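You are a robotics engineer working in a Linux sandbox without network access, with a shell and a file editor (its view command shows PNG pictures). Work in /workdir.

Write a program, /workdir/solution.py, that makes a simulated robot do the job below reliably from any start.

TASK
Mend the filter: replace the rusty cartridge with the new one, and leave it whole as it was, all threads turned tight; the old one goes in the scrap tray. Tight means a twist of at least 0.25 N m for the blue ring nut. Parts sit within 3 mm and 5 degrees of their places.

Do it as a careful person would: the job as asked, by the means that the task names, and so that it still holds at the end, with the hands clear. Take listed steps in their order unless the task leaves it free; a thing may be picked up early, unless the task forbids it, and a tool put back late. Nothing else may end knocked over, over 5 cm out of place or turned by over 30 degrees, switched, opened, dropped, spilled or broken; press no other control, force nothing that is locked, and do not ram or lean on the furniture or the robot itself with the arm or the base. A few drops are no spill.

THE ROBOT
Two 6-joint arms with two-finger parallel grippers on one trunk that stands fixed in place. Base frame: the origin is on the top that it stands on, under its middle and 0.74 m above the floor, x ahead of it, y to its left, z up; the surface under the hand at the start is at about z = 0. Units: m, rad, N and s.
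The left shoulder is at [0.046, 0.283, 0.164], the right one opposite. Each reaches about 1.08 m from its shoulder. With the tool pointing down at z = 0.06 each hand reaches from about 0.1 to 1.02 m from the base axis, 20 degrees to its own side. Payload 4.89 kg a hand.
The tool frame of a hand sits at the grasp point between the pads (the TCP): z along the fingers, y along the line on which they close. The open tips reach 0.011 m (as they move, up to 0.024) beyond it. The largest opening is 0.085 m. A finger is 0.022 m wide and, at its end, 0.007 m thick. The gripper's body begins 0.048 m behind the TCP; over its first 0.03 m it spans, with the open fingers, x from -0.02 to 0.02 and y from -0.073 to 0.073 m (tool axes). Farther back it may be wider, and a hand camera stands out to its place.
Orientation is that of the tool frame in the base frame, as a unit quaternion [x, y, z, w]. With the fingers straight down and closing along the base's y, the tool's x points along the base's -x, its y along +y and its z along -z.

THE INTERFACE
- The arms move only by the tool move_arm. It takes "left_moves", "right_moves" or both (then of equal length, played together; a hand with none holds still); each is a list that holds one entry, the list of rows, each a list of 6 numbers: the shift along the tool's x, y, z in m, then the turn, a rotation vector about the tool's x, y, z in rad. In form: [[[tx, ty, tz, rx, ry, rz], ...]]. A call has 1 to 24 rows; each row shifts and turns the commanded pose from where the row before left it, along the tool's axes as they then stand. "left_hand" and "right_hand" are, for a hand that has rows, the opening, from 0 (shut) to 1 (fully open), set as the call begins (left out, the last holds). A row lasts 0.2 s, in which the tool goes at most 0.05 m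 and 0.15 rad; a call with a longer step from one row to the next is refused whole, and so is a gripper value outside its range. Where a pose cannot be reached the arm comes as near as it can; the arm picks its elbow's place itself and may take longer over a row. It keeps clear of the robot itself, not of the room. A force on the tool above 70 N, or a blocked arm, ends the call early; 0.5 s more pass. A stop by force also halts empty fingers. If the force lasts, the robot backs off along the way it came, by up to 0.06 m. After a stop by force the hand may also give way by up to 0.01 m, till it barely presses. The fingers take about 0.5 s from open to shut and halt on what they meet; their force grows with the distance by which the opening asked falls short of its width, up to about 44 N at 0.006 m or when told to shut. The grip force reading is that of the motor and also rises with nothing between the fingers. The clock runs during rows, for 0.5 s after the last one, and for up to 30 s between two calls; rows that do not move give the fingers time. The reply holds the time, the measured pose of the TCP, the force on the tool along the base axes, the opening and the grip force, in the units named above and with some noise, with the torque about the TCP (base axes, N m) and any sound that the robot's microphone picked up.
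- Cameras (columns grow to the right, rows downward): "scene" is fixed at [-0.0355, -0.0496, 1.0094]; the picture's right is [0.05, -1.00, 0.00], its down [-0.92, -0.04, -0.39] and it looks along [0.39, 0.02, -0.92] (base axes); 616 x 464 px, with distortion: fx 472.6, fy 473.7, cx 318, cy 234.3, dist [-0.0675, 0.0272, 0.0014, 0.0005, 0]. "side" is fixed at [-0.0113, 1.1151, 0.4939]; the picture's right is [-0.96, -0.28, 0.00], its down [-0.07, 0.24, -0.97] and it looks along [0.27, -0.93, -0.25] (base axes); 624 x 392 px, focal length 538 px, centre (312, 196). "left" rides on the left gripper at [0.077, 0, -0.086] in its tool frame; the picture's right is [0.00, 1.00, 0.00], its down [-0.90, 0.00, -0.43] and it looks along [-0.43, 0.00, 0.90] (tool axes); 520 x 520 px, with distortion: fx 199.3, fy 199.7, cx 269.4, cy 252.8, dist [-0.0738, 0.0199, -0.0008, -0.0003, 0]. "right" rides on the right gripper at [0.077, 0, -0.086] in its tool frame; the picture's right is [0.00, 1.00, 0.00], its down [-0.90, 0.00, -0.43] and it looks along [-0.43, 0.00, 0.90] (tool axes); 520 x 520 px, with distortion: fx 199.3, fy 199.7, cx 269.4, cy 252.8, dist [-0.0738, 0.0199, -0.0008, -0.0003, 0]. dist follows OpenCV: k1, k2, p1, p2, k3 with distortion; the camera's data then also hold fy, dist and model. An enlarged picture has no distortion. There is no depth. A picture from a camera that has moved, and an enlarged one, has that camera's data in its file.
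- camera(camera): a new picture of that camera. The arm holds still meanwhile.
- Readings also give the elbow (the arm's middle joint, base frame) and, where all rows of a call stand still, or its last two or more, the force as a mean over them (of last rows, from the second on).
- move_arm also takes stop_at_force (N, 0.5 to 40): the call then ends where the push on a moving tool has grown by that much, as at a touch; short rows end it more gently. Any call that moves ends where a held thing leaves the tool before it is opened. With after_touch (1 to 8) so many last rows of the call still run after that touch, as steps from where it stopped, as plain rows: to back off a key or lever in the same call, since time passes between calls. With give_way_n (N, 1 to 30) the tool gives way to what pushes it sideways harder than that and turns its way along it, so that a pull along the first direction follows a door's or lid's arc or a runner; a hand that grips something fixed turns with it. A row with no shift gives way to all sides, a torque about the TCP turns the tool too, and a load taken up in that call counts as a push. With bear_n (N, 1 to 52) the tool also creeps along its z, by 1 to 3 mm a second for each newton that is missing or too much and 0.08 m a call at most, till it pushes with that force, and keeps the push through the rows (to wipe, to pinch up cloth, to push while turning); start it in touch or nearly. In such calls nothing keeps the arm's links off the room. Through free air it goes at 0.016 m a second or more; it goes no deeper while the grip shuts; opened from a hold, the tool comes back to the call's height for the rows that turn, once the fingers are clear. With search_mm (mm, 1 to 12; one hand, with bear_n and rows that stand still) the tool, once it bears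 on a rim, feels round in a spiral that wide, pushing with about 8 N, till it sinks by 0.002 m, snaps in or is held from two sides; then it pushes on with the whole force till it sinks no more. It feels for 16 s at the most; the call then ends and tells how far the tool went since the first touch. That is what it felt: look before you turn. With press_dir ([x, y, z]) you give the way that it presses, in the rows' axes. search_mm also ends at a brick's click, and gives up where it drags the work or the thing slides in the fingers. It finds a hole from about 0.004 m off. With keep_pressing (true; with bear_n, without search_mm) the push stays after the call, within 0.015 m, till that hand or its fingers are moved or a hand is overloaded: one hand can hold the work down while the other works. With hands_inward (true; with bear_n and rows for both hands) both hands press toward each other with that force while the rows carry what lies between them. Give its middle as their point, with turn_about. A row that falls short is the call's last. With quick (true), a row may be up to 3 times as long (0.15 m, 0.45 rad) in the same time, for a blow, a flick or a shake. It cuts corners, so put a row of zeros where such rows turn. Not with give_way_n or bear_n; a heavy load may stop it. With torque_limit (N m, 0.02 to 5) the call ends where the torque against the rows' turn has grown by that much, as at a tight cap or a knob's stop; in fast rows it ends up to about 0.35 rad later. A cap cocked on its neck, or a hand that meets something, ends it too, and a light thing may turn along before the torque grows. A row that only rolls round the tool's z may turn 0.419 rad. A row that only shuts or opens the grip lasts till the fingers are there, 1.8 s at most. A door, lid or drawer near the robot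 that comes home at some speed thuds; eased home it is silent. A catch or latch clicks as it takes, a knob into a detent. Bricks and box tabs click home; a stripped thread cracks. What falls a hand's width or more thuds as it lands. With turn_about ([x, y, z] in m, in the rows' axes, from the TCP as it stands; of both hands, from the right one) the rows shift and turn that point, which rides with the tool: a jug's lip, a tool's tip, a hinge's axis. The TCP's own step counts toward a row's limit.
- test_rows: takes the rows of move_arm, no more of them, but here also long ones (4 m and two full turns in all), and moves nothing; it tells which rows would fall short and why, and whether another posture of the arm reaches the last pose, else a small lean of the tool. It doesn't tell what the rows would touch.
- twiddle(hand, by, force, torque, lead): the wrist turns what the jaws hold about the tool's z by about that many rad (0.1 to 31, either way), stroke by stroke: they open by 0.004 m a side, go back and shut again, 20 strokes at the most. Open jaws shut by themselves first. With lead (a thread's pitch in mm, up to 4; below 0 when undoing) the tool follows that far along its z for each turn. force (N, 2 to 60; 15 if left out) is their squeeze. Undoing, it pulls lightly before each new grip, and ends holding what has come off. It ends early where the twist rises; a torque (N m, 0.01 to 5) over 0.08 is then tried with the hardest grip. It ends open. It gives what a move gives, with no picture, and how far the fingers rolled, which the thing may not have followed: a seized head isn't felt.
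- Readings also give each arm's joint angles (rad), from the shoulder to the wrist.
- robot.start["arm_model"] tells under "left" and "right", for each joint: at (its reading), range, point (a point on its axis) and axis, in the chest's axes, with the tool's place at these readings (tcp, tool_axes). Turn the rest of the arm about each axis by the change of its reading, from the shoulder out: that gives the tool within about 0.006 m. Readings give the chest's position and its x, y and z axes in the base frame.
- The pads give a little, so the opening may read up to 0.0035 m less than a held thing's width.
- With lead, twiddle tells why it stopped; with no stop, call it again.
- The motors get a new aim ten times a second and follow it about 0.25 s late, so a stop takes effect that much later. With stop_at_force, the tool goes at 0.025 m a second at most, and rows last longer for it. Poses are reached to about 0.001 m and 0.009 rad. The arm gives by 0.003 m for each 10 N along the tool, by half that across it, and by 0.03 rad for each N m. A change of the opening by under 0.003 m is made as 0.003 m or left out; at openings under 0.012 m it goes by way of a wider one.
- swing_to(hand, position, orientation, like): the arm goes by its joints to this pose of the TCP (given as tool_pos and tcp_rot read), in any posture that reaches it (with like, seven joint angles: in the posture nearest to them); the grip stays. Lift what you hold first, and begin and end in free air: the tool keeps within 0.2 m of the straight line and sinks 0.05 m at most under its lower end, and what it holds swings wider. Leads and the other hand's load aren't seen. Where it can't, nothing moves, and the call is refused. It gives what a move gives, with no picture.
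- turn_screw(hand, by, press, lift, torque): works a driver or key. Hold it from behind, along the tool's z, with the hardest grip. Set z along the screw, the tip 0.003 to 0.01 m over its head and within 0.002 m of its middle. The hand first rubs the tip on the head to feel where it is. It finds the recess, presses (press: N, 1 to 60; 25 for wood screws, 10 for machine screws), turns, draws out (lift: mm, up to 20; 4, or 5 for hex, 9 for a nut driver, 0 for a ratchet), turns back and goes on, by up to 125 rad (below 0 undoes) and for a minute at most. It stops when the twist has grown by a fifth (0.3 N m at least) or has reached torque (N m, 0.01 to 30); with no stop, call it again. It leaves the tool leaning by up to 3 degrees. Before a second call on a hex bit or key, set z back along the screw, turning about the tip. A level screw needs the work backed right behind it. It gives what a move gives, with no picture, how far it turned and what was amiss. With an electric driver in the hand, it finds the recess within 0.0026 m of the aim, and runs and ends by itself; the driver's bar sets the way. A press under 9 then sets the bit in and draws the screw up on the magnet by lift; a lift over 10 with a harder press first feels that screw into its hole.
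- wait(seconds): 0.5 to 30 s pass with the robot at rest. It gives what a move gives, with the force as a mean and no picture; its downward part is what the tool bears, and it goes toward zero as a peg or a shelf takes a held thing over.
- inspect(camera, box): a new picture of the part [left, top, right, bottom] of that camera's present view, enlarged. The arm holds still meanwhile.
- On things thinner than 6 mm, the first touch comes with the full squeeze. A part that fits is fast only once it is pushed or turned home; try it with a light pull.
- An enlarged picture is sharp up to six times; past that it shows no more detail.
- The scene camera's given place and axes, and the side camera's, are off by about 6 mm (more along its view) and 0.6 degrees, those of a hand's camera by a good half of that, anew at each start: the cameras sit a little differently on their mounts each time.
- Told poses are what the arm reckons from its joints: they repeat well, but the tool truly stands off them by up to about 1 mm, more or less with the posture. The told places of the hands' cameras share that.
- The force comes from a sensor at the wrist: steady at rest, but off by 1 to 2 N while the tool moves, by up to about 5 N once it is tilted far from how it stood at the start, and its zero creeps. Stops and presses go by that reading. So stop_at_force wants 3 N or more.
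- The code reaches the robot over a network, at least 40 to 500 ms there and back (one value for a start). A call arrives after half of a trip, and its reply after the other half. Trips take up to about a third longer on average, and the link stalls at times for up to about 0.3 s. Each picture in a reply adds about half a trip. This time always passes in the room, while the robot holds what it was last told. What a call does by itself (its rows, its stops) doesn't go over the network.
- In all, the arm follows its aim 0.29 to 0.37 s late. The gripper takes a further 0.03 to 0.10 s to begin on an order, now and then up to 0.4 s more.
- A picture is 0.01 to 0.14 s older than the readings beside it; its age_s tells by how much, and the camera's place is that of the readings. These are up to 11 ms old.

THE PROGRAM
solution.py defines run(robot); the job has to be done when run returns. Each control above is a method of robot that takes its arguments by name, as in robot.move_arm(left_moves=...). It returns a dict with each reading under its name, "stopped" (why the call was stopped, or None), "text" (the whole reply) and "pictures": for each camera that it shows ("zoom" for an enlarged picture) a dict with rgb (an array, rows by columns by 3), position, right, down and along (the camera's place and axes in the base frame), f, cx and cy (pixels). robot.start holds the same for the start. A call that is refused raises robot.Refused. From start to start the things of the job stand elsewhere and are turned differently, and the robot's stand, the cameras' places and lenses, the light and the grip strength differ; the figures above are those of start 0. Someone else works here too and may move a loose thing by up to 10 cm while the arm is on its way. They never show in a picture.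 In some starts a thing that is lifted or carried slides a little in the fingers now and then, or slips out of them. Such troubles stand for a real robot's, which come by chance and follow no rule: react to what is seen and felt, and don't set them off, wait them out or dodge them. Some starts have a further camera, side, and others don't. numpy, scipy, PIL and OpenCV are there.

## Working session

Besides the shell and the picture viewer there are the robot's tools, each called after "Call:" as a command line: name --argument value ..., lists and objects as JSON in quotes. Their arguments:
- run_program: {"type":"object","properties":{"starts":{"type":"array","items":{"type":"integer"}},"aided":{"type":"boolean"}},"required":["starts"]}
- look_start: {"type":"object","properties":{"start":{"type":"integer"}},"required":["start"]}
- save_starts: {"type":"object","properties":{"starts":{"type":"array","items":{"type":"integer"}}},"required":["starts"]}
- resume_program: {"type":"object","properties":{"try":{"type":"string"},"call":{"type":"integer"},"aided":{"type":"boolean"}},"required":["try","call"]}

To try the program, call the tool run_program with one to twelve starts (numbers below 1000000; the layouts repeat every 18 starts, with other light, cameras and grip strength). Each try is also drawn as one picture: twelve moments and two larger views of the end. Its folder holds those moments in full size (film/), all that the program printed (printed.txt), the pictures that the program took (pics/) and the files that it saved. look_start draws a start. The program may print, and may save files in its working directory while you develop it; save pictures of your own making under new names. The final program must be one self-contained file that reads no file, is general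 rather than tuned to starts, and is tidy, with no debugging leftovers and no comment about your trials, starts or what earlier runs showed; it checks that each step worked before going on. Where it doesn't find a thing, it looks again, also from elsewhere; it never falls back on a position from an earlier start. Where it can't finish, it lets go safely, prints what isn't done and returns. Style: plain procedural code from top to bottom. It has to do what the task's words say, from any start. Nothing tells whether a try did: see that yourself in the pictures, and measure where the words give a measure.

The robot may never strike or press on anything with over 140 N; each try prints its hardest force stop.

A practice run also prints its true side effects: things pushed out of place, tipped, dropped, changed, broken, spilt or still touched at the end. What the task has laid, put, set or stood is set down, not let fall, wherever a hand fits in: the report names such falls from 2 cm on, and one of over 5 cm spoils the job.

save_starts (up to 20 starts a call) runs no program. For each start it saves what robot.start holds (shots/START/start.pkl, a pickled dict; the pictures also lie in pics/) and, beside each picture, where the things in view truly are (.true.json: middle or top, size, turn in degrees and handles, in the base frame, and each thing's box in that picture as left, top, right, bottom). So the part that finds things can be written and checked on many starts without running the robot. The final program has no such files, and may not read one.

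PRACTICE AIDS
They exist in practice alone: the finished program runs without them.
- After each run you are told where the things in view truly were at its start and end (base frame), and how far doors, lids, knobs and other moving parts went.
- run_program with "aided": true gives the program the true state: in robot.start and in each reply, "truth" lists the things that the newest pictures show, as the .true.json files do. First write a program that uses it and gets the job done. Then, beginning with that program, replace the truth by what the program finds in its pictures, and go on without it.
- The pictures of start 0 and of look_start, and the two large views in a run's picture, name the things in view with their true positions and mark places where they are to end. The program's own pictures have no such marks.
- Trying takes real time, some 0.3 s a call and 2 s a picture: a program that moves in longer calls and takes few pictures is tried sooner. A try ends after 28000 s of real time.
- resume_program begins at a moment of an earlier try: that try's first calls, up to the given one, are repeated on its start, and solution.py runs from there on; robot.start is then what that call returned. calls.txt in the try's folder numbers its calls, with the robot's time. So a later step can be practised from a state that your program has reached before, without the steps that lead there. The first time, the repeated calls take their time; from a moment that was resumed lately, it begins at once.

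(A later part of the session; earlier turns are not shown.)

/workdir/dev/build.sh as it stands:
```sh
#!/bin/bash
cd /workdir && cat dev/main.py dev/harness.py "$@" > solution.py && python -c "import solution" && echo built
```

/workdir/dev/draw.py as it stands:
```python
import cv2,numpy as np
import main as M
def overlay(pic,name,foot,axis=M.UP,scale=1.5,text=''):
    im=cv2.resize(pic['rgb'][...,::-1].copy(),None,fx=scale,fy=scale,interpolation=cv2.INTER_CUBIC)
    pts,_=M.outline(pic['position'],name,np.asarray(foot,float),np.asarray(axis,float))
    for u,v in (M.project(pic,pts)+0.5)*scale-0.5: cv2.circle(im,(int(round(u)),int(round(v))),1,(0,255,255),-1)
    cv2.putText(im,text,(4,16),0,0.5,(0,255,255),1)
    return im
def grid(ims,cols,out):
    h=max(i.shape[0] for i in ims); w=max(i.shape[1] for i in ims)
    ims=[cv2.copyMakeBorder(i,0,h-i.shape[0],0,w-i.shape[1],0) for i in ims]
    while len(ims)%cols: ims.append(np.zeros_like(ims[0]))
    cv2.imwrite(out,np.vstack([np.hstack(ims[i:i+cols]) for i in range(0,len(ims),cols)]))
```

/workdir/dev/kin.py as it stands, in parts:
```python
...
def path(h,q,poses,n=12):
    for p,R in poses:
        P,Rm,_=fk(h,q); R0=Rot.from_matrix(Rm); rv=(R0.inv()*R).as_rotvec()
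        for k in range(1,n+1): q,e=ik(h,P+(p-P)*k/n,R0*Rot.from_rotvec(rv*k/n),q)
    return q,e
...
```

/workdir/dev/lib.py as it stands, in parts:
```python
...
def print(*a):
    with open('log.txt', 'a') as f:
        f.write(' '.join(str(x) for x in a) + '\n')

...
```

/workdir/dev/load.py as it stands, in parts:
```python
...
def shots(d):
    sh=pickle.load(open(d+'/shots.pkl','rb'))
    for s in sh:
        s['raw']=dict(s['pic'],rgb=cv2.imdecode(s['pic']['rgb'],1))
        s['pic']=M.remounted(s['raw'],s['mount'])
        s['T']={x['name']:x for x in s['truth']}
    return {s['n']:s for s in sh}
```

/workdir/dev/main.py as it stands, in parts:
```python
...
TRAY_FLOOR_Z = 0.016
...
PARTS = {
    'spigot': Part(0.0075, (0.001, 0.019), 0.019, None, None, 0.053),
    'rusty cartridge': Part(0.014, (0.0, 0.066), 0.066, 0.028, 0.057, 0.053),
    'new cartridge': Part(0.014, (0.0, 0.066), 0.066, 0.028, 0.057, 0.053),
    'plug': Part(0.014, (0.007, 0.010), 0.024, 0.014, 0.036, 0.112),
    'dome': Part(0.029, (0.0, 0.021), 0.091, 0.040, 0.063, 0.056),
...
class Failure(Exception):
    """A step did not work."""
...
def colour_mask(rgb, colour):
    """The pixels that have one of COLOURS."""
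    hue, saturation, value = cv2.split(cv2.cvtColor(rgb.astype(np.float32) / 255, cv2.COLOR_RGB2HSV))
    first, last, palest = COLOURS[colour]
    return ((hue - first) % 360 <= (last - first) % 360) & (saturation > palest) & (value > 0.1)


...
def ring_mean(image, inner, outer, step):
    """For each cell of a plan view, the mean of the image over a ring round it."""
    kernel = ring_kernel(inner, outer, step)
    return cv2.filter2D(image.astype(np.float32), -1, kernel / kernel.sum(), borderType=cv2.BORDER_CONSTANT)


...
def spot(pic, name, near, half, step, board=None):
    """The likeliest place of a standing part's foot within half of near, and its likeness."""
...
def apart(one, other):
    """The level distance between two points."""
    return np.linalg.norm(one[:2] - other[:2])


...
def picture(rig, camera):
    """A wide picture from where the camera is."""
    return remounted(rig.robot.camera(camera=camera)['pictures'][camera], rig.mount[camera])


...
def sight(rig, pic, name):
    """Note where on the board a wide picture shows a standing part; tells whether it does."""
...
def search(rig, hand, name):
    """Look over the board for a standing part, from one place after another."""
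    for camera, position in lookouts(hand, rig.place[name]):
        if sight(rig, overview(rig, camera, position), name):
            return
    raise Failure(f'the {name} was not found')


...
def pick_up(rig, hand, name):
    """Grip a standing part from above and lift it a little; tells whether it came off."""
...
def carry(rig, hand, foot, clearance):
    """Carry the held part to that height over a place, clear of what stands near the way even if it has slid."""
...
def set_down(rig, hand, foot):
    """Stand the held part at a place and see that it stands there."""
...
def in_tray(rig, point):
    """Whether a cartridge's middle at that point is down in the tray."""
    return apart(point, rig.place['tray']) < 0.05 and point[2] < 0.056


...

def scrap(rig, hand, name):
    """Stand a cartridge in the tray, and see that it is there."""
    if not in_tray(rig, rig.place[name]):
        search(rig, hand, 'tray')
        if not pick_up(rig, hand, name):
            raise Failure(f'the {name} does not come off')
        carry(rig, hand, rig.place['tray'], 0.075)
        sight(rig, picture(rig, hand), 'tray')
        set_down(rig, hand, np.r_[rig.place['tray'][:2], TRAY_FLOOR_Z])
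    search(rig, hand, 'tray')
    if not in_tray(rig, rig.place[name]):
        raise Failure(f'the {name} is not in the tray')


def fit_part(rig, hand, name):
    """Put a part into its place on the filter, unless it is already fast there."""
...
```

Call:
run_program --starts '[400,401,402,403,404,405,406,407,408,409,410,411]'

```text
start 400: the program ran to its end; ended at 709 s after 324 calls; force stops 0; side effects: none; picture: runs/034_start400/film.png
truly, at the start (base frame, m): new cartridge middle [0.205, 0.228, 0.045], turned 136.0 degrees; red end plug middle [0.3, 0.055, 0.124], turned -90.0 degrees; clear filter dome middle [0.3, 0.055, 0.1], turned -90.0 degrees; blue ring nut middle [0.3, 0.055, 0.058], turned -90.0 degrees; rusty cartridge middle [0.3, 0.055, 0.086], turned -90.0 degrees; scrap tray top [0.305, -0.17, 0.016], turned -90.0 degrees; water filter leaflet middle [0.626, 0.056, 0.133], turned -91.0 degrees; scrap tray middle [0.305, -0.17, 0.027], turned -90.0 degrees; water filter work board middle [0.35, 0.055, 0.011], turned -90.0 degrees; brass filter head middle [0.3, 0.055, 0.042], turned -90.0 degrees
truly, at the end (base frame, m): new cartridge middle [0.298, 0.054, 0.086], turned 136.0 degrees; red end plug middle [0.298, 0.054, 0.124], turned -91.0 degrees; clear filter dome middle [0.299, 0.053, 0.1], turned -90.0 degrees; blue ring nut middle [0.299, 0.054, 0.058], turned 49.0 degrees; rusty cartridge middle [0.312, -0.172, 0.049], turned -90.0 degrees; scrap tray top [0.304, -0.171, 0.016], turned -90.0 degrees; scrap tray middle [0.304, -0.171, 0.027], turned -90.0 degrees

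start 401: the program ran to its end; ended at 756 s after 327 calls; force stops 0; side effects: none; picture: runs/034_start401/film.png
truly, at the start (base frame, m): new cartridge middle [0.21, 0.172, 0.045], turned 16.0 degrees; red end plug middle [0.25, -0.045, 0.124], turned -90.0 degrees; clear filter dome middle [0.25, -0.045, 0.1], turned -90.0 degrees; blue ring nut middle [0.25, -0.045, 0.058], turned -90.0 degrees; rusty cartridge middle [0.25, -0.045, 0.086], turned -90.0 degrees; scrap tray top [0.255, -0.27, 0.016], turned -90.0 degrees; water filter leaflet middle [0.572, -0.045, 0.133], turned -90.0 degrees
truly, at the end (base frame, m): new cartridge middle [0.25, -0.045, 0.086], turned 14.0 degrees; red end plug middle [0.25, -0.046, 0.124], turned -91.0 degrees; clear filter dome middle [0.251, -0.046, 0.1], turned -90.0 degrees; blue ring nut middle [0.251, -0.046, 0.058], turned 45.0 degrees; rusty cartridge middle [0.264, -0.272, 0.049], turned -90.0 degrees; scrap tray top [0.256, -0.27, 0.016], turned -90.0 degrees; scrap tray middle [0.256, -0.27, 0.027], turned -90.0 degrees

start 402: the program ran to its end; ended at 664 s after 332 calls; force stops 0; side effects: none; picture: runs/034_start402/film.png
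truly, at the start (base frame, m): new cartridge middle [0.269, 0.159, 0.045], turned -135.0 degrees; red end plug middle [0.3, 0.005, 0.124], turned -90.0 degrees; clear filter dome middle [0.3, 0.005, 0.1], turned -90.0 degrees; blue ring nut middle [0.3, 0.005, 0.058], turned -90.0 degrees; rusty cartridge middle [0.3, 0.005, 0.086], turned -90.0 degrees; scrap tray top [0.305, -0.22, 0.016], turned -90.0 degrees; water filter leaflet middle [0.622, 0.005, 0.133], turned -90.0 degrees; water filter work board middle [0.35, 0.005, 0.011], turned -90.0 degrees; brass filter head middle [0.3, 0.005, 0.042], turned -90.0 degrees; scrap tray middle [0.305, -0.22, 0.027], turned -90.0 degrees
truly, at the end (base frame, m): new cartridge middle [0.3, 0.005, 0.086], turned -138.0 degrees; red end plug middle [0.3, 0.005, 0.124], turned -90.0 degrees; clear filter dome middle [0.3, 0.005, 0.1], turned -91.0 degrees; blue ring nut middle [0.3, 0.005, 0.058], turned 37.0 degrees; rusty cartridge middle [0.315, -0.22, 0.049], turned -89.0 degrees; scrap tray top [0.305, -0.22, 0.016], turned -90.0 degrees; scrap tray middle [0.305, -0.22, 0.027], turned -90.0 degrees

start 403: the program ran to its end; ended at 721 s after 329 calls; force stops 0; side effects: none; picture: runs/034_start403/film.png
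truly, at the start (base frame, m): new cartridge middle [0.179, 0.19, 0.045], turned 122.0 degrees; red end plug middle [0.25, 0.055, 0.124], turned -90.0 degrees; clear filter dome middle [0.25, 0.055, 0.1], turned -90.0 degrees; blue ring nut middle [0.25, 0.055, 0.058], turned -90.0 degrees; rusty cartridge middle [0.25, 0.055, 0.086], turned -90.0 degrees; scrap tray top [0.255, -0.17, 0.016], turned -90.0 degrees; water filter leaflet middle [0.572, 0.055, 0.133], turned -90.0 degrees; boot dryer key middle [0.586, 0.79, 0.19], slid to -0.0 (shut 0.0, open 0.004); scrap tray middle [0.255, -0.17, 0.027], turned -90.0 degrees
truly, at the end (base frame, m): new cartridge middle [0.25, 0.055, 0.086], turned 121.0 degrees; red end plug middle [0.25, 0.055, 0.124], turned -91.0 degrees; clear filter dome middle [0.25, 0.055, 0.1], turned -91.0 degrees; blue ring nut middle [0.25, 0.055, 0.058], turned 48.0 degrees; rusty cartridge middle [0.265, -0.17, 0.049], turned -89.0 degrees; scrap tray top [0.255, -0.17, 0.016], turned -90.0 degrees; scrap tray middle [0.255, -0.17, 0.027], turned -90.0 degrees
truly, parts that move: boot dryer key slides from 0 (shut) to 4 (open) mm: -0 at the start, -0 to -0 on the way, -0 at the end

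start 404: the program ran to its end; ended at 766 s after 329 calls; force stops 0; side effects: none; picture: runs/034_start404/film.png
truly, at the start (base frame, m): new cartridge middle [0.253, 0.215, 0.045], turned -162.0 degrees; red end plug middle [0.3, 0.005, 0.124], turned -90.0 degrees; clear filter dome middle [0.3, 0.005, 0.1], turned -90.0 degrees; blue ring nut middle [0.3, 0.005, 0.058], turned -90.0 degrees; rusty cartridge middle [0.3, 0.005, 0.086], turned -90.0 degrees; scrap tray top [0.305, -0.22, 0.016], turned -90.0 degrees; water filter leaflet middle [0.628, 0.023, 0.133], turned -90.0 degrees; scrap tray middle [0.305, -0.22, 0.027], turned -90.0 degrees; water filter work board middle [0.35, 0.005, 0.011], turned -90.0 degrees; brass filter head middle [0.3, 0.005, 0.042], turned -90.0 degrees
truly, at the end (base frame, m): new cartridge middle [0.3, 0.005, 0.086], turned -165.0 degrees; red end plug middle [0.3, 0.005, 0.124], turned -90.0 degrees; clear filter dome middle [0.299, 0.005, 0.1], turned -89.0 degrees; blue ring nut middle [0.3, 0.005, 0.058], turned 49.0 degrees; rusty cartridge middle [0.311, -0.222, 0.049], turned -89.0 degrees; scrap tray top [0.305, -0.22, 0.016], turned -90.0 degrees; scrap tray middle [0.305, -0.22, 0.027], turned -90.0 degrees

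start 405: the program ran to its end; ended at 656 s after 332 calls; force stops 0; side effects: none; picture: runs/034_start405/film.png
truly, at the start (base frame, m): new cartridge middle [0.218, 0.222, 0.045], turned 131.0 degrees; red end plug middle [0.3, 0.005, 0.124], turned -90.0 degrees; clear filter dome middle [0.3, 0.005, 0.1], turned -90.0 degrees; blue ring nut middle [0.3, 0.005, 0.058], turned -90.0 degrees; rusty cartridge middle [0.3, 0.005, 0.086], turned -90.0 degrees; scrap tray top [0.305, -0.22, 0.016], turned -90.0 degrees; water filter leaflet middle [0.631, 0.007, 0.133], turned -89.0 degrees
truly, at the end (base frame, m): new cartridge middle [0.3, 0.005, 0.086], turned 132.0 degrees; red end plug middle [0.299, 0.005, 0.124], turned -90.0 degrees; clear filter dome middle [0.299, 0.006, 0.099], turned -96.0 degrees; blue ring nut middle [0.299, 0.005, 0.058], turned 50.0 degrees; rusty cartridge middle [0.313, -0.219, 0.049], turned -89.0 degrees; scrap tray top [0.304, -0.22, 0.016], turned -90.0 degrees; scrap tray middle [0.304, -0.22, 0.027], turned -90.0 degrees
truly, parts that move: boot dryer key slides from 0 (shut) to 4 (open) mm: -0 at the start, -0 to -0 on the way, -0 at the end

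start 406: the program ran to its end; ended at 643 s after 343 calls; force stops 0; side effects: none; picture: runs/034_start406/film.png
truly, at the start (base frame, m): new cartridge middle [0.263, 0.248, 0.045], turned -66.0 degrees; red end plug middle [0.3, 0.055, 0.124], turned -90.0 degrees; clear filter dome middle [0.3, 0.055, 0.1], turned -90.0 degrees; blue ring nut middle [0.3, 0.055, 0.058], turned -90.0 degrees; rusty cartridge middle [0.3, 0.055, 0.086], turned -90.0 degrees; scrap tray top [0.305, -0.17, 0.016], turned -90.0 degrees; water filter leaflet middle [0.622, 0.055, 0.133], turned -90.0 degrees; scrap tray middle [0.305, -0.17, 0.027], turned -90.0 degrees; water filter work board middle [0.35, 0.055, 0.011], turned -90.0 degrees; brass filter head middle [0.3, 0.055, 0.042], turned -90.0 degrees
truly, at the end (base frame, m): new cartridge middle [0.3, 0.055, 0.086], turned -69.0 degrees; red end plug middle [0.3, 0.055, 0.124], turned -91.0 degrees; clear filter dome middle [0.3, 0.055, 0.099], turned -91.0 degrees; blue ring nut middle [0.3, 0.055, 0.058], turned 36.0 degrees; rusty cartridge middle [0.315, -0.171, 0.049], turned -88.0 degrees; scrap tray top [0.305, -0.17, 0.016], turned -90.0 degrees; scrap tray middle [0.305, -0.17, 0.027], turned -90.0 degrees

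start 407: the program ran to its end; ended at 654 s after 336 calls; force stops 0; side effects: none; picture: runs/034_start407/film.png
truly, at the start (base frame, m): new cartridge middle [0.245, 0.198, 0.045], turned 157.0 degrees; red end plug middle [0.3, 0.005, 0.124], turned -90.0 degrees; clear filter dome middle [0.3, 0.005, 0.1], turned -90.0 degrees; blue ring nut middle [0.3, 0.005, 0.058], turned -90.0 degrees; rusty cartridge middle [0.3, 0.005, 0.086], turned -90.0 degrees; scrap tray top [0.305, -0.22, 0.016], turned -90.0 degrees; water filter leaflet middle [0.622, 0.005, 0.133], turned -90.0 degrees; scrap tray middle [0.305, -0.22, 0.027], turned -90.0 degrees; water filter work board middle [0.35, 0.005, 0.011], turned -90.0 degrees; brass filter head middle [0.3, 0.005, 0.042], turned -90.0 degrees
truly, at the end (base frame, m): new cartridge middle [0.3, 0.005, 0.086], turned 156.0 degrees; red end plug middle [0.3, 0.005, 0.124], turned -91.0 degrees; clear filter dome middle [0.301, 0.005, 0.099], turned -92.0 degrees; blue ring nut middle [0.3, 0.005, 0.058], turned 42.0 degrees; rusty cartridge middle [0.314, -0.221, 0.049], turned -90.0 degrees; scrap tray top [0.305, -0.22, 0.016], turned -90.0 degrees; scrap tray middle [0.305, -0.22, 0.027], turned -90.0 degrees

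start 408: the program ran to its end; ended at 658 s after 331 calls; force stops 0; side effects: none; picture: runs/034_start408/film.png
truly, at the start (base frame, m): new cartridge middle [0.263, 0.178, 0.045], turned -99.0 degrees; red end plug middle [0.3, 0.005, 0.124], turned -90.0 degrees; clear filter dome middle [0.3, 0.005, 0.1], turned -90.0 degrees; blue ring nut middle [0.3, 0.005, 0.058], turned -90.0 degrees; rusty cartridge middle [0.3, 0.005, 0.086], turned -90.0 degrees; scrap tray top [0.305, -0.22, 0.016], turned -90.0 degrees; water filter leaflet middle [0.628, -0.012, 0.133], turned -89.0 degrees; scrap tray middle [0.305, -0.22, 0.027], turned -90.0 degrees; water filter work board middle [0.35, 0.005, 0.011], turned -90.0 degrees; brass filter head middle [0.3, 0.005, 0.042], turned -90.0 degrees
truly, at the end (base frame, m): new cartridge middle [0.299, 0.006, 0.086], turned -104.0 degrees; red end plug middle [0.299, 0.006, 0.124], turned -90.0 degrees; clear filter dome middle [0.3, 0.005, 0.1], turned -83.0 degrees; blue ring nut middle [0.299, 0.006, 0.058], turned 47.0 degrees; rusty cartridge middle [0.314, -0.22, 0.049], turned -89.0 degrees; scrap tray top [0.304, -0.22, 0.016], turned -90.0 degrees; scrap tray middle [0.304, -0.22, 0.027], turned -90.0 degrees

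start 409: the program ran to its end; ended at 663 s after 331 calls; force stops 0; side effects: none; picture: runs/034_start409/film.png
truly, at the start (base frame, m): new cartridge middle [0.248, 0.223, 0.045], turned -148.0 degrees; red end plug middle [0.25, -0.045, 0.124], turned -90.0 degrees; clear filter dome middle [0.25, -0.045, 0.1], turned -90.0 degrees; blue ring nut middle [0.25, -0.045, 0.058], turned -90.0 degrees; rusty cartridge middle [0.25, -0.045, 0.086], turned -90.0 degrees; scrap tray top [0.255, -0.27, 0.016], turned -90.0 degrees; water filter leaflet middle [0.581, -0.01, 0.133], turned -90.0 degrees; scrap tray middle [0.255, -0.27, 0.027], turned -90.0 degrees; brass filter head middle [0.25, -0.045, 0.042], turned -90.0 degrees; water filter work board middle [0.3, -0.045, 0.011], turned -90.0 degrees
truly, at the end (base frame, m): new cartridge middle [0.251, -0.044, 0.086], turned -150.0 degrees; red end plug middle [0.25, -0.045, 0.124], turned -92.0 degrees; clear filter dome middle [0.25, -0.045, 0.1], turned -89.0 degrees; blue ring nut middle [0.25, -0.044, 0.058], turned 46.0 degrees; rusty cartridge middle [0.264, -0.268, 0.049], turned -89.0 degrees; scrap tray top [0.255, -0.27, 0.016], turned -90.0 degrees; scrap tray middle [0.255, -0.27, 0.027], turned -90.0 degrees

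start 410: the program ran to its end; ended at 671 s after 326 calls; force stops 0; side effects: none; picture: runs/034_start410/film.png
truly, at the start (base frame, m): new cartridge middle [0.249, 0.212, 0.045], turned 101.0 degrees; red end plug middle [0.3, 0.005, 0.124], turned -90.0 degrees; clear filter dome middle [0.3, 0.005, 0.1], turned -90.0 degrees; blue ring nut middle [0.3, 0.005, 0.058], turned -90.0 degrees; rusty cartridge middle [0.3, 0.005, 0.086], turned -90.0 degrees; scrap tray top [0.305, -0.22, 0.016], turned -90.0 degrees; water filter leaflet middle [0.628, 0.005, 0.133], turned -89.0 degrees; scrap tray middle [0.305, -0.22, 0.027], turned -90.0 degrees; water filter work board middle [0.35, 0.005, 0.011], turned -90.0 degrees; brass filter head middle [0.3, 0.005, 0.042], turned -90.0 degrees
truly, at the end (base frame, m): new cartridge middle [0.299, 0.005, 0.086], turned 100.0 degrees; red end plug middle [0.3, 0.005, 0.124], turned -91.0 degrees; clear filter dome middle [0.3, 0.004, 0.1], turned -92.0 degrees; blue ring nut middle [0.3, 0.005, 0.058], turned 53.0 degrees; rusty cartridge middle [0.315, -0.223, 0.049], turned -89.0 degrees; scrap tray top [0.305, -0.22, 0.016], turned -90.0 degrees; scrap tray middle [0.305, -0.22, 0.027], turned -90.0 degrees

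start 411: the program ran to its end; ended at 753 s after 392 calls; force stops 0; side effects: none; picture: runs/034_start411/film.png
truly, at the start (base frame, m): new cartridge middle [0.226, 0.263, 0.045], turned -131.0 degrees; red end plug middle [0.3, 0.005, 0.124], turned -90.0 degrees; clear filter dome middle [0.3, 0.005, 0.1], turned -90.0 degrees; blue ring nut middle [0.3, 0.005, 0.058], turned -90.0 degrees; rusty cartridge middle [0.3, 0.005, 0.086], turned -90.0 degrees; scrap tray top [0.305, -0.22, 0.016], turned -90.0 degrees; water filter leaflet middle [0.622, 0.005, 0.133], turned -90.0 degrees; scrap tray middle [0.305, -0.22, 0.027], turned -90.0 degrees; water filter work board middle [0.35, 0.005, 0.011], turned -90.0 degrees; brass filter head middle [0.3, 0.005, 0.042], turned -90.0 degrees
truly, at the end (base frame, m): new cartridge middle [0.3, 0.005, 0.086], turned -133.0 degrees; red end plug middle [0.3, 0.005, 0.124], turned 87.0 degrees; clear filter dome middle [0.299, 0.005, 0.1], turned -95.0 degrees; blue ring nut middle [0.3, 0.005, 0.058], turned 50.0 degrees; rusty cartridge middle [0.314, -0.219, 0.049], turned -82.0 degrees; scrap tray top [0.305, -0.22, 0.016], turned -90.0 degrees; scrap tray middle [0.305, -0.22, 0.027], turned -90.0 degrees
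Trouble: the plug slipped out of the fingers
```

View /workdir/runs/034_start411/film.png

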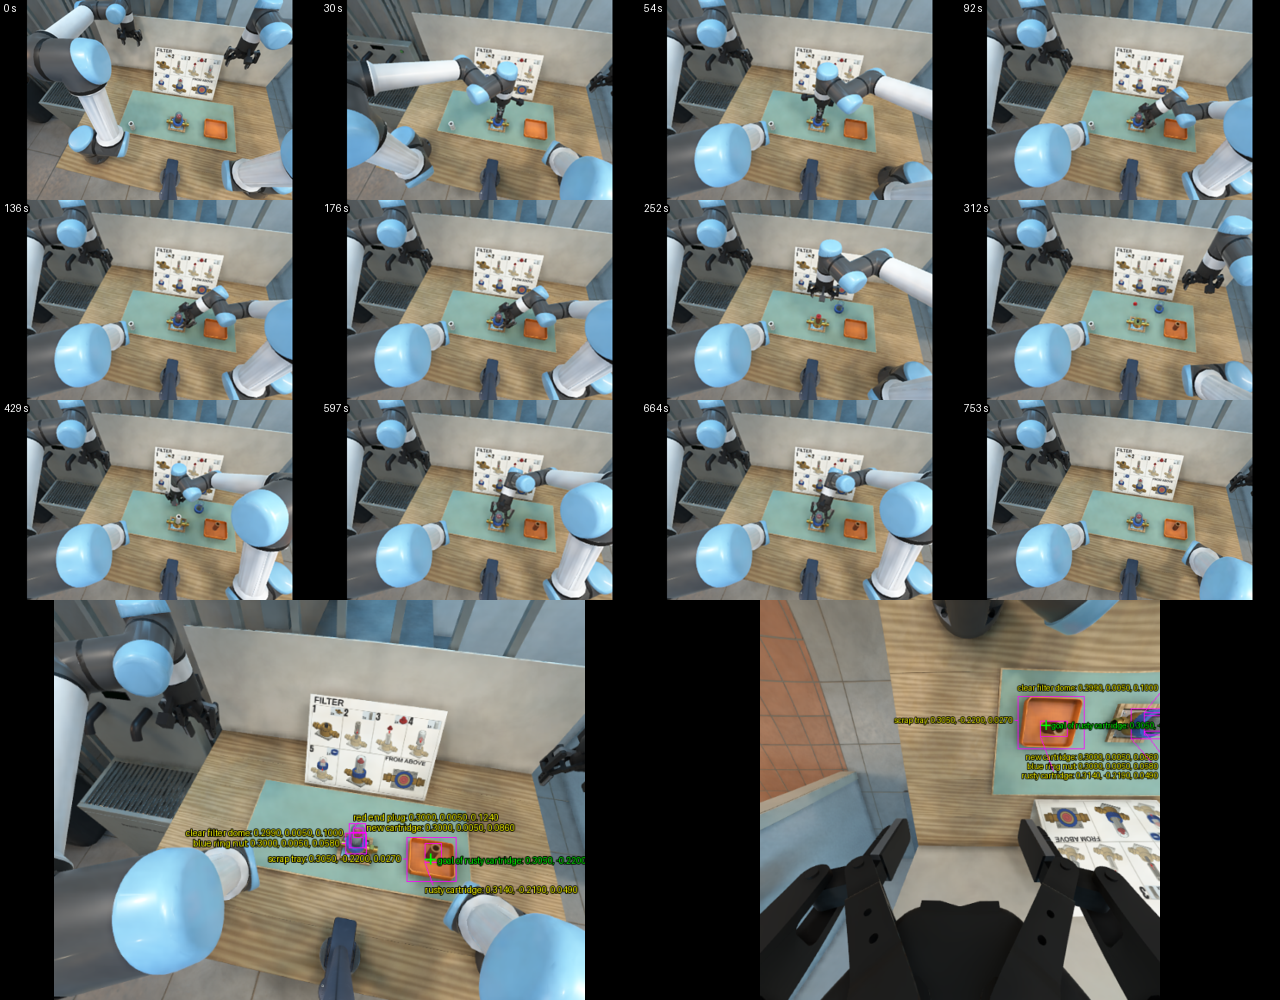

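```bash
cd /workdir; ls runs/034_start411; for d in runs/034_start*; do echo "$d: $(cat $d/printed.txt | tr '\n' '|')"; done; tail -32 runs/034_start411/calls.txt | cut -c1-260
```

```text
calls.txt
film
film.png
pics
printed.txt
solution.py
runs/034_start400: 
runs/034_start401: 
runs/034_start402: 
runs/034_start403: 
runs/034_start404: 
runs/034_start405: 
runs/034_start406: 
runs/034_start407: 
runs/034_start408: 
runs/034_start409: 
runs/034_start410: 
runs/034_start411: Trouble: the plug slipped out of the fingers|
361 704.2 s move_arm
362 708.1 s move_arm
363 712.1 s move_arm
364 713.4 s move_arm
365 718.1 s move_arm
366 719.2 s move_arm
367 721.0 s move_arm
368 722.3 s move_arm
369 723.6 s move_arm
370 724.9 s move_arm
371 726.0 s wait
372 727.1 s move_arm
373 728.7 s move_arm
374 729.8 s move_arm
375 730.9 s wait
376 732.0 s move_arm
377 733.1 s wait
378 734.2 s move_arm
379 735.3 s wait
380 736.5 s move_arm
381 737.6 s wait
382 738.9 s move_arm
383 740.0 s wait
384 741.5 s move_arm
385 744.6 s move_arm
386 745.8 s move_arm
387 745.9 s inspect
388 746.0 s inspect
389 747.5 s move_arm
390 749.0 s move_arm
391 750.5 s move_arm
392 753.4 s move_arm
```

```bash
cd /workdir; for s in 80 83 321; do echo == $s; grep -nE 'tray' runs/033_start$s/log.txt | grep -E '= (spot|sight)|> scrap|set_down' | cut -c1-200; grep -m1 -oE 'scrap[^;]*;' runs/033_start$s/log.txt; done; ls runs/034_start402/pics | tr '\n' ' '; cat dev/load.py | head -40; cat dev/pm.py
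```

```text
== 80
9:    = spot tray [0.3060 0.0200 0.0120] 0.4000 0.0020 -> ([0.3010 -0.2130 0.0120], 0.9381)
156:  = spot tray [0.3135 0.0102 0.0120] 0.4000 0.0020 -> ([0.3065 -0.2248 0.0120], 0.9113)
194:  = spot tray [0.3135 0.0102 0.0120] 0.4000 0.0020 -> ([0.3065 -0.2228 0.0120], 0.9220)
233:    = spot tray [0.3135 0.0102 0.0120] 0.4000 0.0020 -> ([0.3065 -0.2208 0.0120], 0.9067)
253:  = spot tray [0.3135 0.0102 0.0120] 0.4000 0.0020 -> ([0.3145 -0.2208 0.0120], 0.9264)
275:    = spot tray [0.3135 0.0102 0.0120] 0.4000 0.0020 -> ([0.3085 -0.2208 0.0120], 0.9078)
scrap [0.305, -0.22, 0.027] 0;
== 83
10:    = spot tray [0.3580 0.0000 0.0120] 0.4000 0.0020 -> ([0.3130 -0.2250 0.0120], 0.9270)
157:  = spot tray [0.3508 0.0039 0.0120] 0.4000 0.0020 -> ([0.3038 -0.2231 0.0120], 0.9146)
196:  = spot tray [0.3508 0.0039 0.0120] 0.4000 0.0020 -> ([0.3038 -0.2231 0.0120], 0.9139)
236:    = spot tray [0.3508 0.0039 0.0120] 0.4000 0.0020 -> ([0.3038 -0.2211 0.0120], 0.9141)
256:  = spot tray [0.3508 0.0039 0.0120] 0.4000 0.0020 -> ([0.3138 -0.2211 0.0120], 0.9158)
276:    = spot tray [0.3508 0.0039 0.0120] 0.4000 0.0020 -> ([0.3058 -0.2211 0.0120], 0.9115)
scrap [0.305, -0.22, 0.027] 0;
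== 321
9:    = spot tray [0.3520 0.0100 0.0120] 0.4000 0.0020 -> ([0.3090 -0.2170 0.0120], 0.9377)
154:  = spot tray [0.3491 0.0056 0.0120] 0.4000 0.0020 -> ([0.3041 -0.2234 0.0120], 0.9105)
192:  = spot tray [0.3491 0.0056 0.0120] 0.4000 0.0020 -> ([0.3041 -0.2234 0.0120], 0.9205)
233:    = spot tray [0.3491 0.0056 0.0120] 0.4000 0.0020 -> ([0.3041 -0.2214 0.0120], 0.9137)
253:  = spot tray [0.3491 0.0056 0.0120] 0.4000 0.0020 -> ([0.3121 -0.2194 0.0120], 0.9052)
273:    = spot tray [0.3491 0.0056 0.0120] 0.4000 0.0020 -> ([0.3041 -0.2194 0.0120], 0.9049)
scrap [0.305, -0.22, 0.027] 0;
000_left.json 000_left.png 000_right.json 000_right.png 000_scene.json 000_scene.png 000_side.json 000_side.png 006_scene.json 006_scene.png 010_zoom.json 010_zoom.png 012_zoom.json 012_zoom.png 017_zoom.json 017_zoom.png 022_zoom.json 022_zoom.png 025_zoom.json 025_zoom.png 029_zoom.json 029_zoom.png 034_zoom.json 034_zoom.png 040_zoom.json 040_zoom.png 043_zoom.json 043_zoom.png 047_zoom.json 047_zoom.png 052_zoom.json 052_zoom.png 056_zoom.json 056_zoom.png 060_zoom.json 060_zoom.png 065_zoom.json 065_zoom.png 067_zoom.json 067_zoom.png 139_right.json 139_right.png 143_zoom.json 143_zoom.png 157_zoom.json 157_zoom.png 161_right.json 161_right.png 164_zoom.json 164_zoom.png 179_zoom.json 179_zoom.png 183_right.json 183_right.png 186_zoom.json 186_zoom.png 195_right.json 195_right.png 202_zoom.json 202_zoom.png 205_right.json 205_right.png 211_zoom.json 211_zoom.png 215_zoom.json 215_zoom.png 230_zoom.json 230_zoom.png 236_zoom.json 236_zoom.png 240_zoom.json 240_zoom.png 254_zoom.json 254_zoom.png 256_zoom.json 256_zoom.png 259_zoom.json 259_zoom.png 276_zoom.json 276_zoom.png 278_zoom.json 278_zoom.png 374_zoom.json 374_zoom.png 375_zoom.json 375_zoom.png import pickle,glob,cv2,numpy as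 np,os
import main as M
def shots(d):
    sh=pickle.load(open(d+'/shots.pkl','rb'))
    for s in sh:
        s['raw']=dict(s['pic'],rgb=cv2.imdecode(s['pic']['rgb'],1))
        s['pic']=M.remounted(s['raw'],s['mount'])
        s['T']={x['name']:x for x in s['truth']}
    return {s['n']:s for s in sh}
import sys,glob,cv2
sys.path.insert(0,'/workdir/dev')
import draw
fs=sorted(glob.glob(f'/workdir/runs/{sys.argv[1]}/pics/*.png'))
a,b=int(sys.argv[2]),int(sys.argv[3])
ims=[]
for f in fs[a:b]:
    im=cv2.imread(f); s=int(sys.argv[5])/max(im.shape[:2]); im=cv2.resize(im,None,fx=s,fy=s,interpolation=cv2.INTER_AREA)
    cv2.putText(im,f.split('/')[-1],(3,14),0,0.45,(0,255,255),1); ims.append(im)
draw.grid(ims,int(sys.argv[4]),'/workdir/m1.png')
```

```bash
cd /workdir; python - <<'E'
import json,glob
f=sorted(glob.glob('shots/*/pics/*scene*.true.json'))[0]
d=json.load(open(f))
for t in (d if isinstance(d,list) else d.get('things',d)):
    print(t)
E
cat dev/harness.py
```

```text
{'name': 'new cartridge', 'centre': [0.236, 0.162, 0.045], 'size': [0.028, 0.028, 0.066], 'yaw': 150.0, 'tilt': 0, 'foot_top_z': [0.012, 0.078], 'box': [209, 275, 229, 297]}
{'name': 'red end plug', 'centre': [0.25, 0.005, 0.124], 'size': [0.028, 0.028, 0.024], 'yaw': -90.0, 'tilt': 0, 'foot_top_z': [0.112, 0.136], 'box': [285, 265, 300, 280]}
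{'name': 'clear filter dome', 'centre': [0.25, 0.005, 0.1], 'size': [0.049, 0.049, 0.091], 'yaw': -90.0, 'tilt': 0, 'foot_top_z': [0.054, 0.145], 'box': [282, 260, 303, 290]}
{'name': 'blue ring nut', 'centre': [0.25, 0.005, 0.058], 'size': [0.059, 0.059, 0.021], 'yaw': -90.0, 'tilt': 0, 'foot_top_z': [0.048, 0.069], 'box': [279, 270, 309, 297]}
{'name': 'rusty cartridge', 'centre': [0.25, 0.005, 0.086], 'size': [0.028, 0.028, 0.066], 'yaw': -90.0, 'tilt': 0, 'foot_top_z': [0.053, 0.119], 'box': [286, 274, 300, 288]}
{'name': 'scrap tray', 'top': [0.255, -0.22, 0.016], 'size': [0.12, 0.1], 'yaw': -90.0}
{'name': 'water filter leaflet', 'centre': [0.579, 0.039, 0.133], 'size': [0.42, 0.193, 0.265], 'yaw': -90.0, 'tilt': 0, 'foot_top_z': [0.0, 0.265], 'box': [180, 60, 392, 197]}
{'name': 'scrap tray', 'centre': [0.255, -0.22, 0.027], 'size': [0.13, 0.11, 0.03], 'yaw': -90.0, 'tilt': 0, 'foot_top_z': [0.012, 0.042], 'box': [370, 261, 433, 317]}


# ---- dev harness (not part of the final program)
import pickle as _pickle, traceback as _tb
_depth = [0]
_rig = [None]
_shots = []
def _log(*a):
    with open('log.txt', 'a') as f:
        f.write('  ' * _depth[0] + ' '.join(str(x) for x in a) + '\n')
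def _f(a, n=4):
    if isinstance(a, Rotation):
        return 'R' + _f(np.degrees((a * DOWN.inv()).as_euler('xyz')), 1)
    if isinstance(a, np.ndarray) and a.ndim > 1:
        return ''
    if isinstance(a, np.ndarray):
        return '[' + ' '.join(f'{x:.{n}f}' for x in a.ravel()) + ']'
    if isinstance(a, (float, np.floating)):
        return f'{a:.{n}f}'
    if isinstance(a, (tuple, list)):
        return '(' + ', '.join(_f(x, n) for x in a) + ')' if len(a) < 5 else '(..)'
    if isinstance(a, (dict, SimpleNamespace)):
        return ''
    return getattr(a, '__name__', str(a))
def _things(r):
    t = r.get('truth')
    if t is None:
        return []
    return [x for x in (t['things'] if isinstance(t, dict) else t) if 'centre' in x and 'leaflet' not in x['name']]
def _wrap(name):
    fn = globals().get(name)
    if fn is None:
        return
    def inner(*a, **k):
        head = name + ' ' + ' '.join(s for s in map(_f, a) if s)
        if name in _BIG:
            _log('>', head)
            _depth[0] += 1
        try:
            out = fn(*a, **k)
        except Exception as e:
            _log('!!', name, repr(e))
            raise
        finally:
            if name in _BIG:
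                _depth[0] -= 1
        if name not in _BIG or out is not None:
            _log('=', head, '->', _f(out))
        return out
    inner.__name__ = name
    globals()[name] = inner
_BIG = '''survey calibrate search find pick_up release set_down insert undo_nut do_up_nut holds_twist let_go prepare unscrew take_off scrap fit_part screw_tight recover locate standing take stand_up put_down'''.split()
for _n in _BIG + 'least_tilt spot fit_outline camera_mount twist free_spot fit_patches short_of'.split():
    _wrap(_n)
class _Robot:
    def __init__(self, robot):
        self._r = robot
        self._n = 0
        self.start = robot.start
        self.Refused = robot.Refused
    def __getattr__(self, name):
        fn = getattr(self._r, name)
        def call(**k):
            r = fn(**k)
            self._n += 1
            if name == 'move_arm':
                h = 'left' if 'left_moves' in k else 'right'
                rows = np.array(k[h + '_moves'][0])
                opt = {a: round(b, 3) if isinstance(b, float) else b for a, b in k.items() if 'moves' not in a}
                extra = [l[:150] for l in r['text'].split('\n') if not l.startswith(('left_', 'right_', 'chest', 'time', 'right joints', 'left joints', 'truth', 'head pan'))]
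                _log(f'#{self._n}', f"t{r['time']:.0f}", h[0], len(rows), _f(np.array(r[h + '_tool_pos'])), _f(Rotation.from_quat(r[h + '_tcp_rot'])), 'F', _f(np.array(r[h + '_force']), 1),
                     'Tz', r[h + '_wrist_torque'][2], 'w', r[h + '_gripper_width'], 'gf', r[h + '_grasp_force'], opt or '', extra or '')
                if r['stopped'] and _things(r):
                    _log('   truth', '; '.join(f"{x['name'].split()[0]} {x['centre']} {x.get('tilt')}" for x in _things(r)))
            elif name in ('camera', 'inspect'):
                _log(f'#{self._n}', name, k, '; '.join(f"{x['name'].split()[0]} {x['centre']} {x.get('tilt')}" for x in _things(r)))
                h = k['camera']
                rig = _rig[0]
                _shots.append(dict(n=self._n, kind=name, camera=h, pic=list(r['pictures'].values())[0], truth=_things(r),
                                   mount=rig.mount.get(h, np.zeros(6)).copy(), held=rig.held, grasp=rig.grasp, axis=rig.axis, board=rig.board, place=dict(rig.place),
                                   pose=pose(rig, h) if h in REST else None))
            return r
        return call
_Namespace = SimpleNamespace
class SimpleNamespace(_Namespace):
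    def __init__(self, **k):
        super().__init__(**k)
        _rig[0] = self
STEPS = tuple((s[0], globals()[s[1].__name__], *s[2:]) for s in STEPS)
_run = run
def run(robot):
    try:
        _run(_Robot(robot))
    except Exception:
        _log(_tb.format_exc())
        print(_tb.format_exc().strip().split('\n')[-1])
    for s in _shots:
        s['pic'] = dict(s['pic'], rgb=cv2.imencode('.png', s['pic']['rgb'])[1])
    _pickle.dump(_shots, open('shots.pkl', 'wb'))
```

```bash
cd /workdir/dev; ls ../runs/*/shots.pkl | wc -l; cat > t_tray.py <<'E'
import glob,numpy as np,pickle,sys,cv2
import main as M, load
from collections import defaultdict
import os
if not os.path.exists('/tmp/tray.pkl'):
    data=[]
    for d in sorted(glob.glob('../runs/*/shots.pkl'))[-70:]:
        try: sh=load.shots(d[:-10])
        except Exception as e: continue
        for s in sh.values():
            if s['kind']=='camera' and 'scrap tray' in s['T']:
                board=s.get('board')
                if s['camera']=='left': continue
                if s['camera']=='scene': k='scene'
                elif s['held']=='rusty cartridge': k='held'
                elif s['held']: continue
                else:
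                    t=np.array(s['T']['scrap tray']['centre'])
                    k='over' if np.linalg.norm(s['pose'][0][:2]-t[:2]-(0.04,0))<0.03 else 'far'
                data.append((d,s['n'],k,s['pic'],np.array(s['T']['scrap tray']['centre']),s['T']['scrap tray']['yaw']))
    pickle.dump(data,open('/tmp/tray.pkl','wb'))
data=pickle.load(open('/tmp/tray.pkl','rb'))
print(len(data))
base=M.likeness
def test(top,rings):
    M.PARTS['tray']=M.PARTS['tray']._replace(band=(0,top))
    def lk(rgb,name,step):
        o=M.colour_mask(rgb,'orange')
        return M.ring_mean(o,*rings[0],step)-M.ring_mean(o,*rings[1],step)
    M.likeness=lk
    res=defaultdict(list)
    for d,n,k,pic,t,yaw in data:
        if len(res[k])>=70: continue
        f,sc=M.spot(pic,'tray',np.r_[t[:2]+(0.0111,0.0307),M.MAT_Z],0.1,0.002)
        res[k].append(np.r_[(f-t)[:2]*1000,sc])
    print(top,rings)
    for k,v in res.items():
        v=np.array(v); print('  ',k,len(v),'mean',v.mean(0).round(2),'sd',v.std(0).round(2),'max',np.linalg.norm(v[:,:2],axis=1).max().round(1),'minscore',v[:,2].min().round(2))
test(0.018,((0.03,0.066),(0.085,0.095)))
test(0.030,((0.03,0.066),(0.085,0.095)))
test(0.030,((0.045,0.066),(0.080,0.09)))
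test(0.030,((0.04,0.062),(0.075,0.09)))
E
python t_tray.py
```

```text
107
568
0.018 ((0.03, 0.066), (0.085, 0.095))
   scene 70 mean [ 2.39 -0.1   0.92] sd [6.93 7.57 0.02] max 24.5 minscore 0.84
   far 70 mean [-1.04 -2.3   0.92] sd [1.53 2.16 0.01] max 6.3 minscore 0.89
   over 70 mean [ 0.44 -1.27  0.91] sd [1.17 1.16 0.02] max 4.1 minscore 0.78
   held 38 mean [ 7.68 -0.35  0.9 ] sd [2.11 0.97 0.02] max 10.4 minscore 0.85
0.03 ((0.03, 0.066), (0.085, 0.095))
   scene 70 mean [-0.44  2.67  0.91] sd [7.3  6.81 0.02] max 18.0 minscore 0.83
   far 70 mean [-0.61  3.64  0.89] sd [1.47 4.07 0.01] max 9.9 minscore 0.87
   over 70 mean [-0.84 -1.04  0.88] sd [1.25 1.13 0.02] max 4.3 minscore 0.76
   held 38 mean [ 5.94 -0.35  0.9 ] sd [2.65 0.97 0.02] max 10.1 minscore 0.84
0.03 ((0.045, 0.066), (0.08, 0.09))
   scene 70 mean [-0.84  2.59  0.87] sd [7.43 6.89 0.03] max 20.8 minscore 0.75
   far 70 mean [-0.84  3.04  0.83] sd [1.54 3.11 0.02] max 7.7 minscore 0.8
   over 70 mean [-0.96 -0.93  0.82] sd [1.3  1.2  0.02] max 4.8 minscore 0.72
   held 38 mean [ 4.68 -0.41  0.84] sd [2.38 1.12 0.02] max 8.4 minscore 0.78
0.03 ((0.04, 0.062), (0.075, 0.09))
   scene 70 mean [-0.7   3.01  0.9 ] sd [7.32 6.91 0.02] max 17.4 minscore 0.81
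   far 70 mean [-0.64  3.61  0.87] sd [1.4  3.86 0.03] max 7.9 minscore 0.83
   over 70 mean [-0.73 -1.19  0.88] sd [1.19 1.05 0.02] max 4.7 minscore 0.76
   held 38 mean [ 2.99 -0.3   0.84] sd [1.76 0.79 0.02] max 4.7 minscore 0.81
```

```bash
cd /workdir; python - <<'E'
s=open('dev/main.py').read()
old=s[s.index("def scrap(rig, hand, name):"):s.index("    search(rig, hand, 'tray')\n    if not in_tray(rig, rig.place[name]):\n        raise")]
new='''def scrap(rig, hand, name):
    """Stand a cartridge in the tray, and see that it is there.

    The held cartridge hides part of the tray, so the last look counts only if the tray has clearly moved.
    """
    if not in_tray(rig, rig.place[name]):
        search(rig, hand, 'tray')
        middle = rig.place['tray']
        if not pick_up(rig, hand, name):
            raise Failure(f'the {name} does not come off')
        carry(rig, hand, middle, 0.075)
        if sight(rig, picture(rig, hand), 'tray') and apart(rig.place['tray'], middle) > 0.018:
            middle = rig.place['tray']
        set_down(rig, hand, np.r_[middle[:2], TRAY_FLOOR_Z])
'''
open('dev/main.py','w').write(s.replace(old,new))
E
diff dev/main_v5.py dev/main.py; cp dev/main.py solution.py; python /tmp/lint.py
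```

```text
1006c1006,1009
<     """Stand a cartridge in the tray, and see that it is there."""
---
>     """Stand a cartridge in the tray, and see that it is there.
> 
>     The held cartridge hides part of the tray, so the last look counts only if the tray has clearly moved.
>     """
1008a1012
>         middle = rig.place['tray']
1011,1013c1015,1018
<         carry(rig, hand, rig.place['tray'], 0.075)
<         sight(rig, picture(rig, hand), 'tray')
<         set_down(rig, hand, np.r_[rig.place['tray'][:2], TRAY_FLOOR_Z])
---
>         carry(rig, hand, middle, 0.075)
>         if sight(rig, picture(rig, hand), 'tray') and apart(rig.place['tray'], middle) > 0.018:
>             middle = rig.place['tray']
>         set_down(rig, hand, np.r_[middle[:2], TRAY_FLOOR_Z])
done
```

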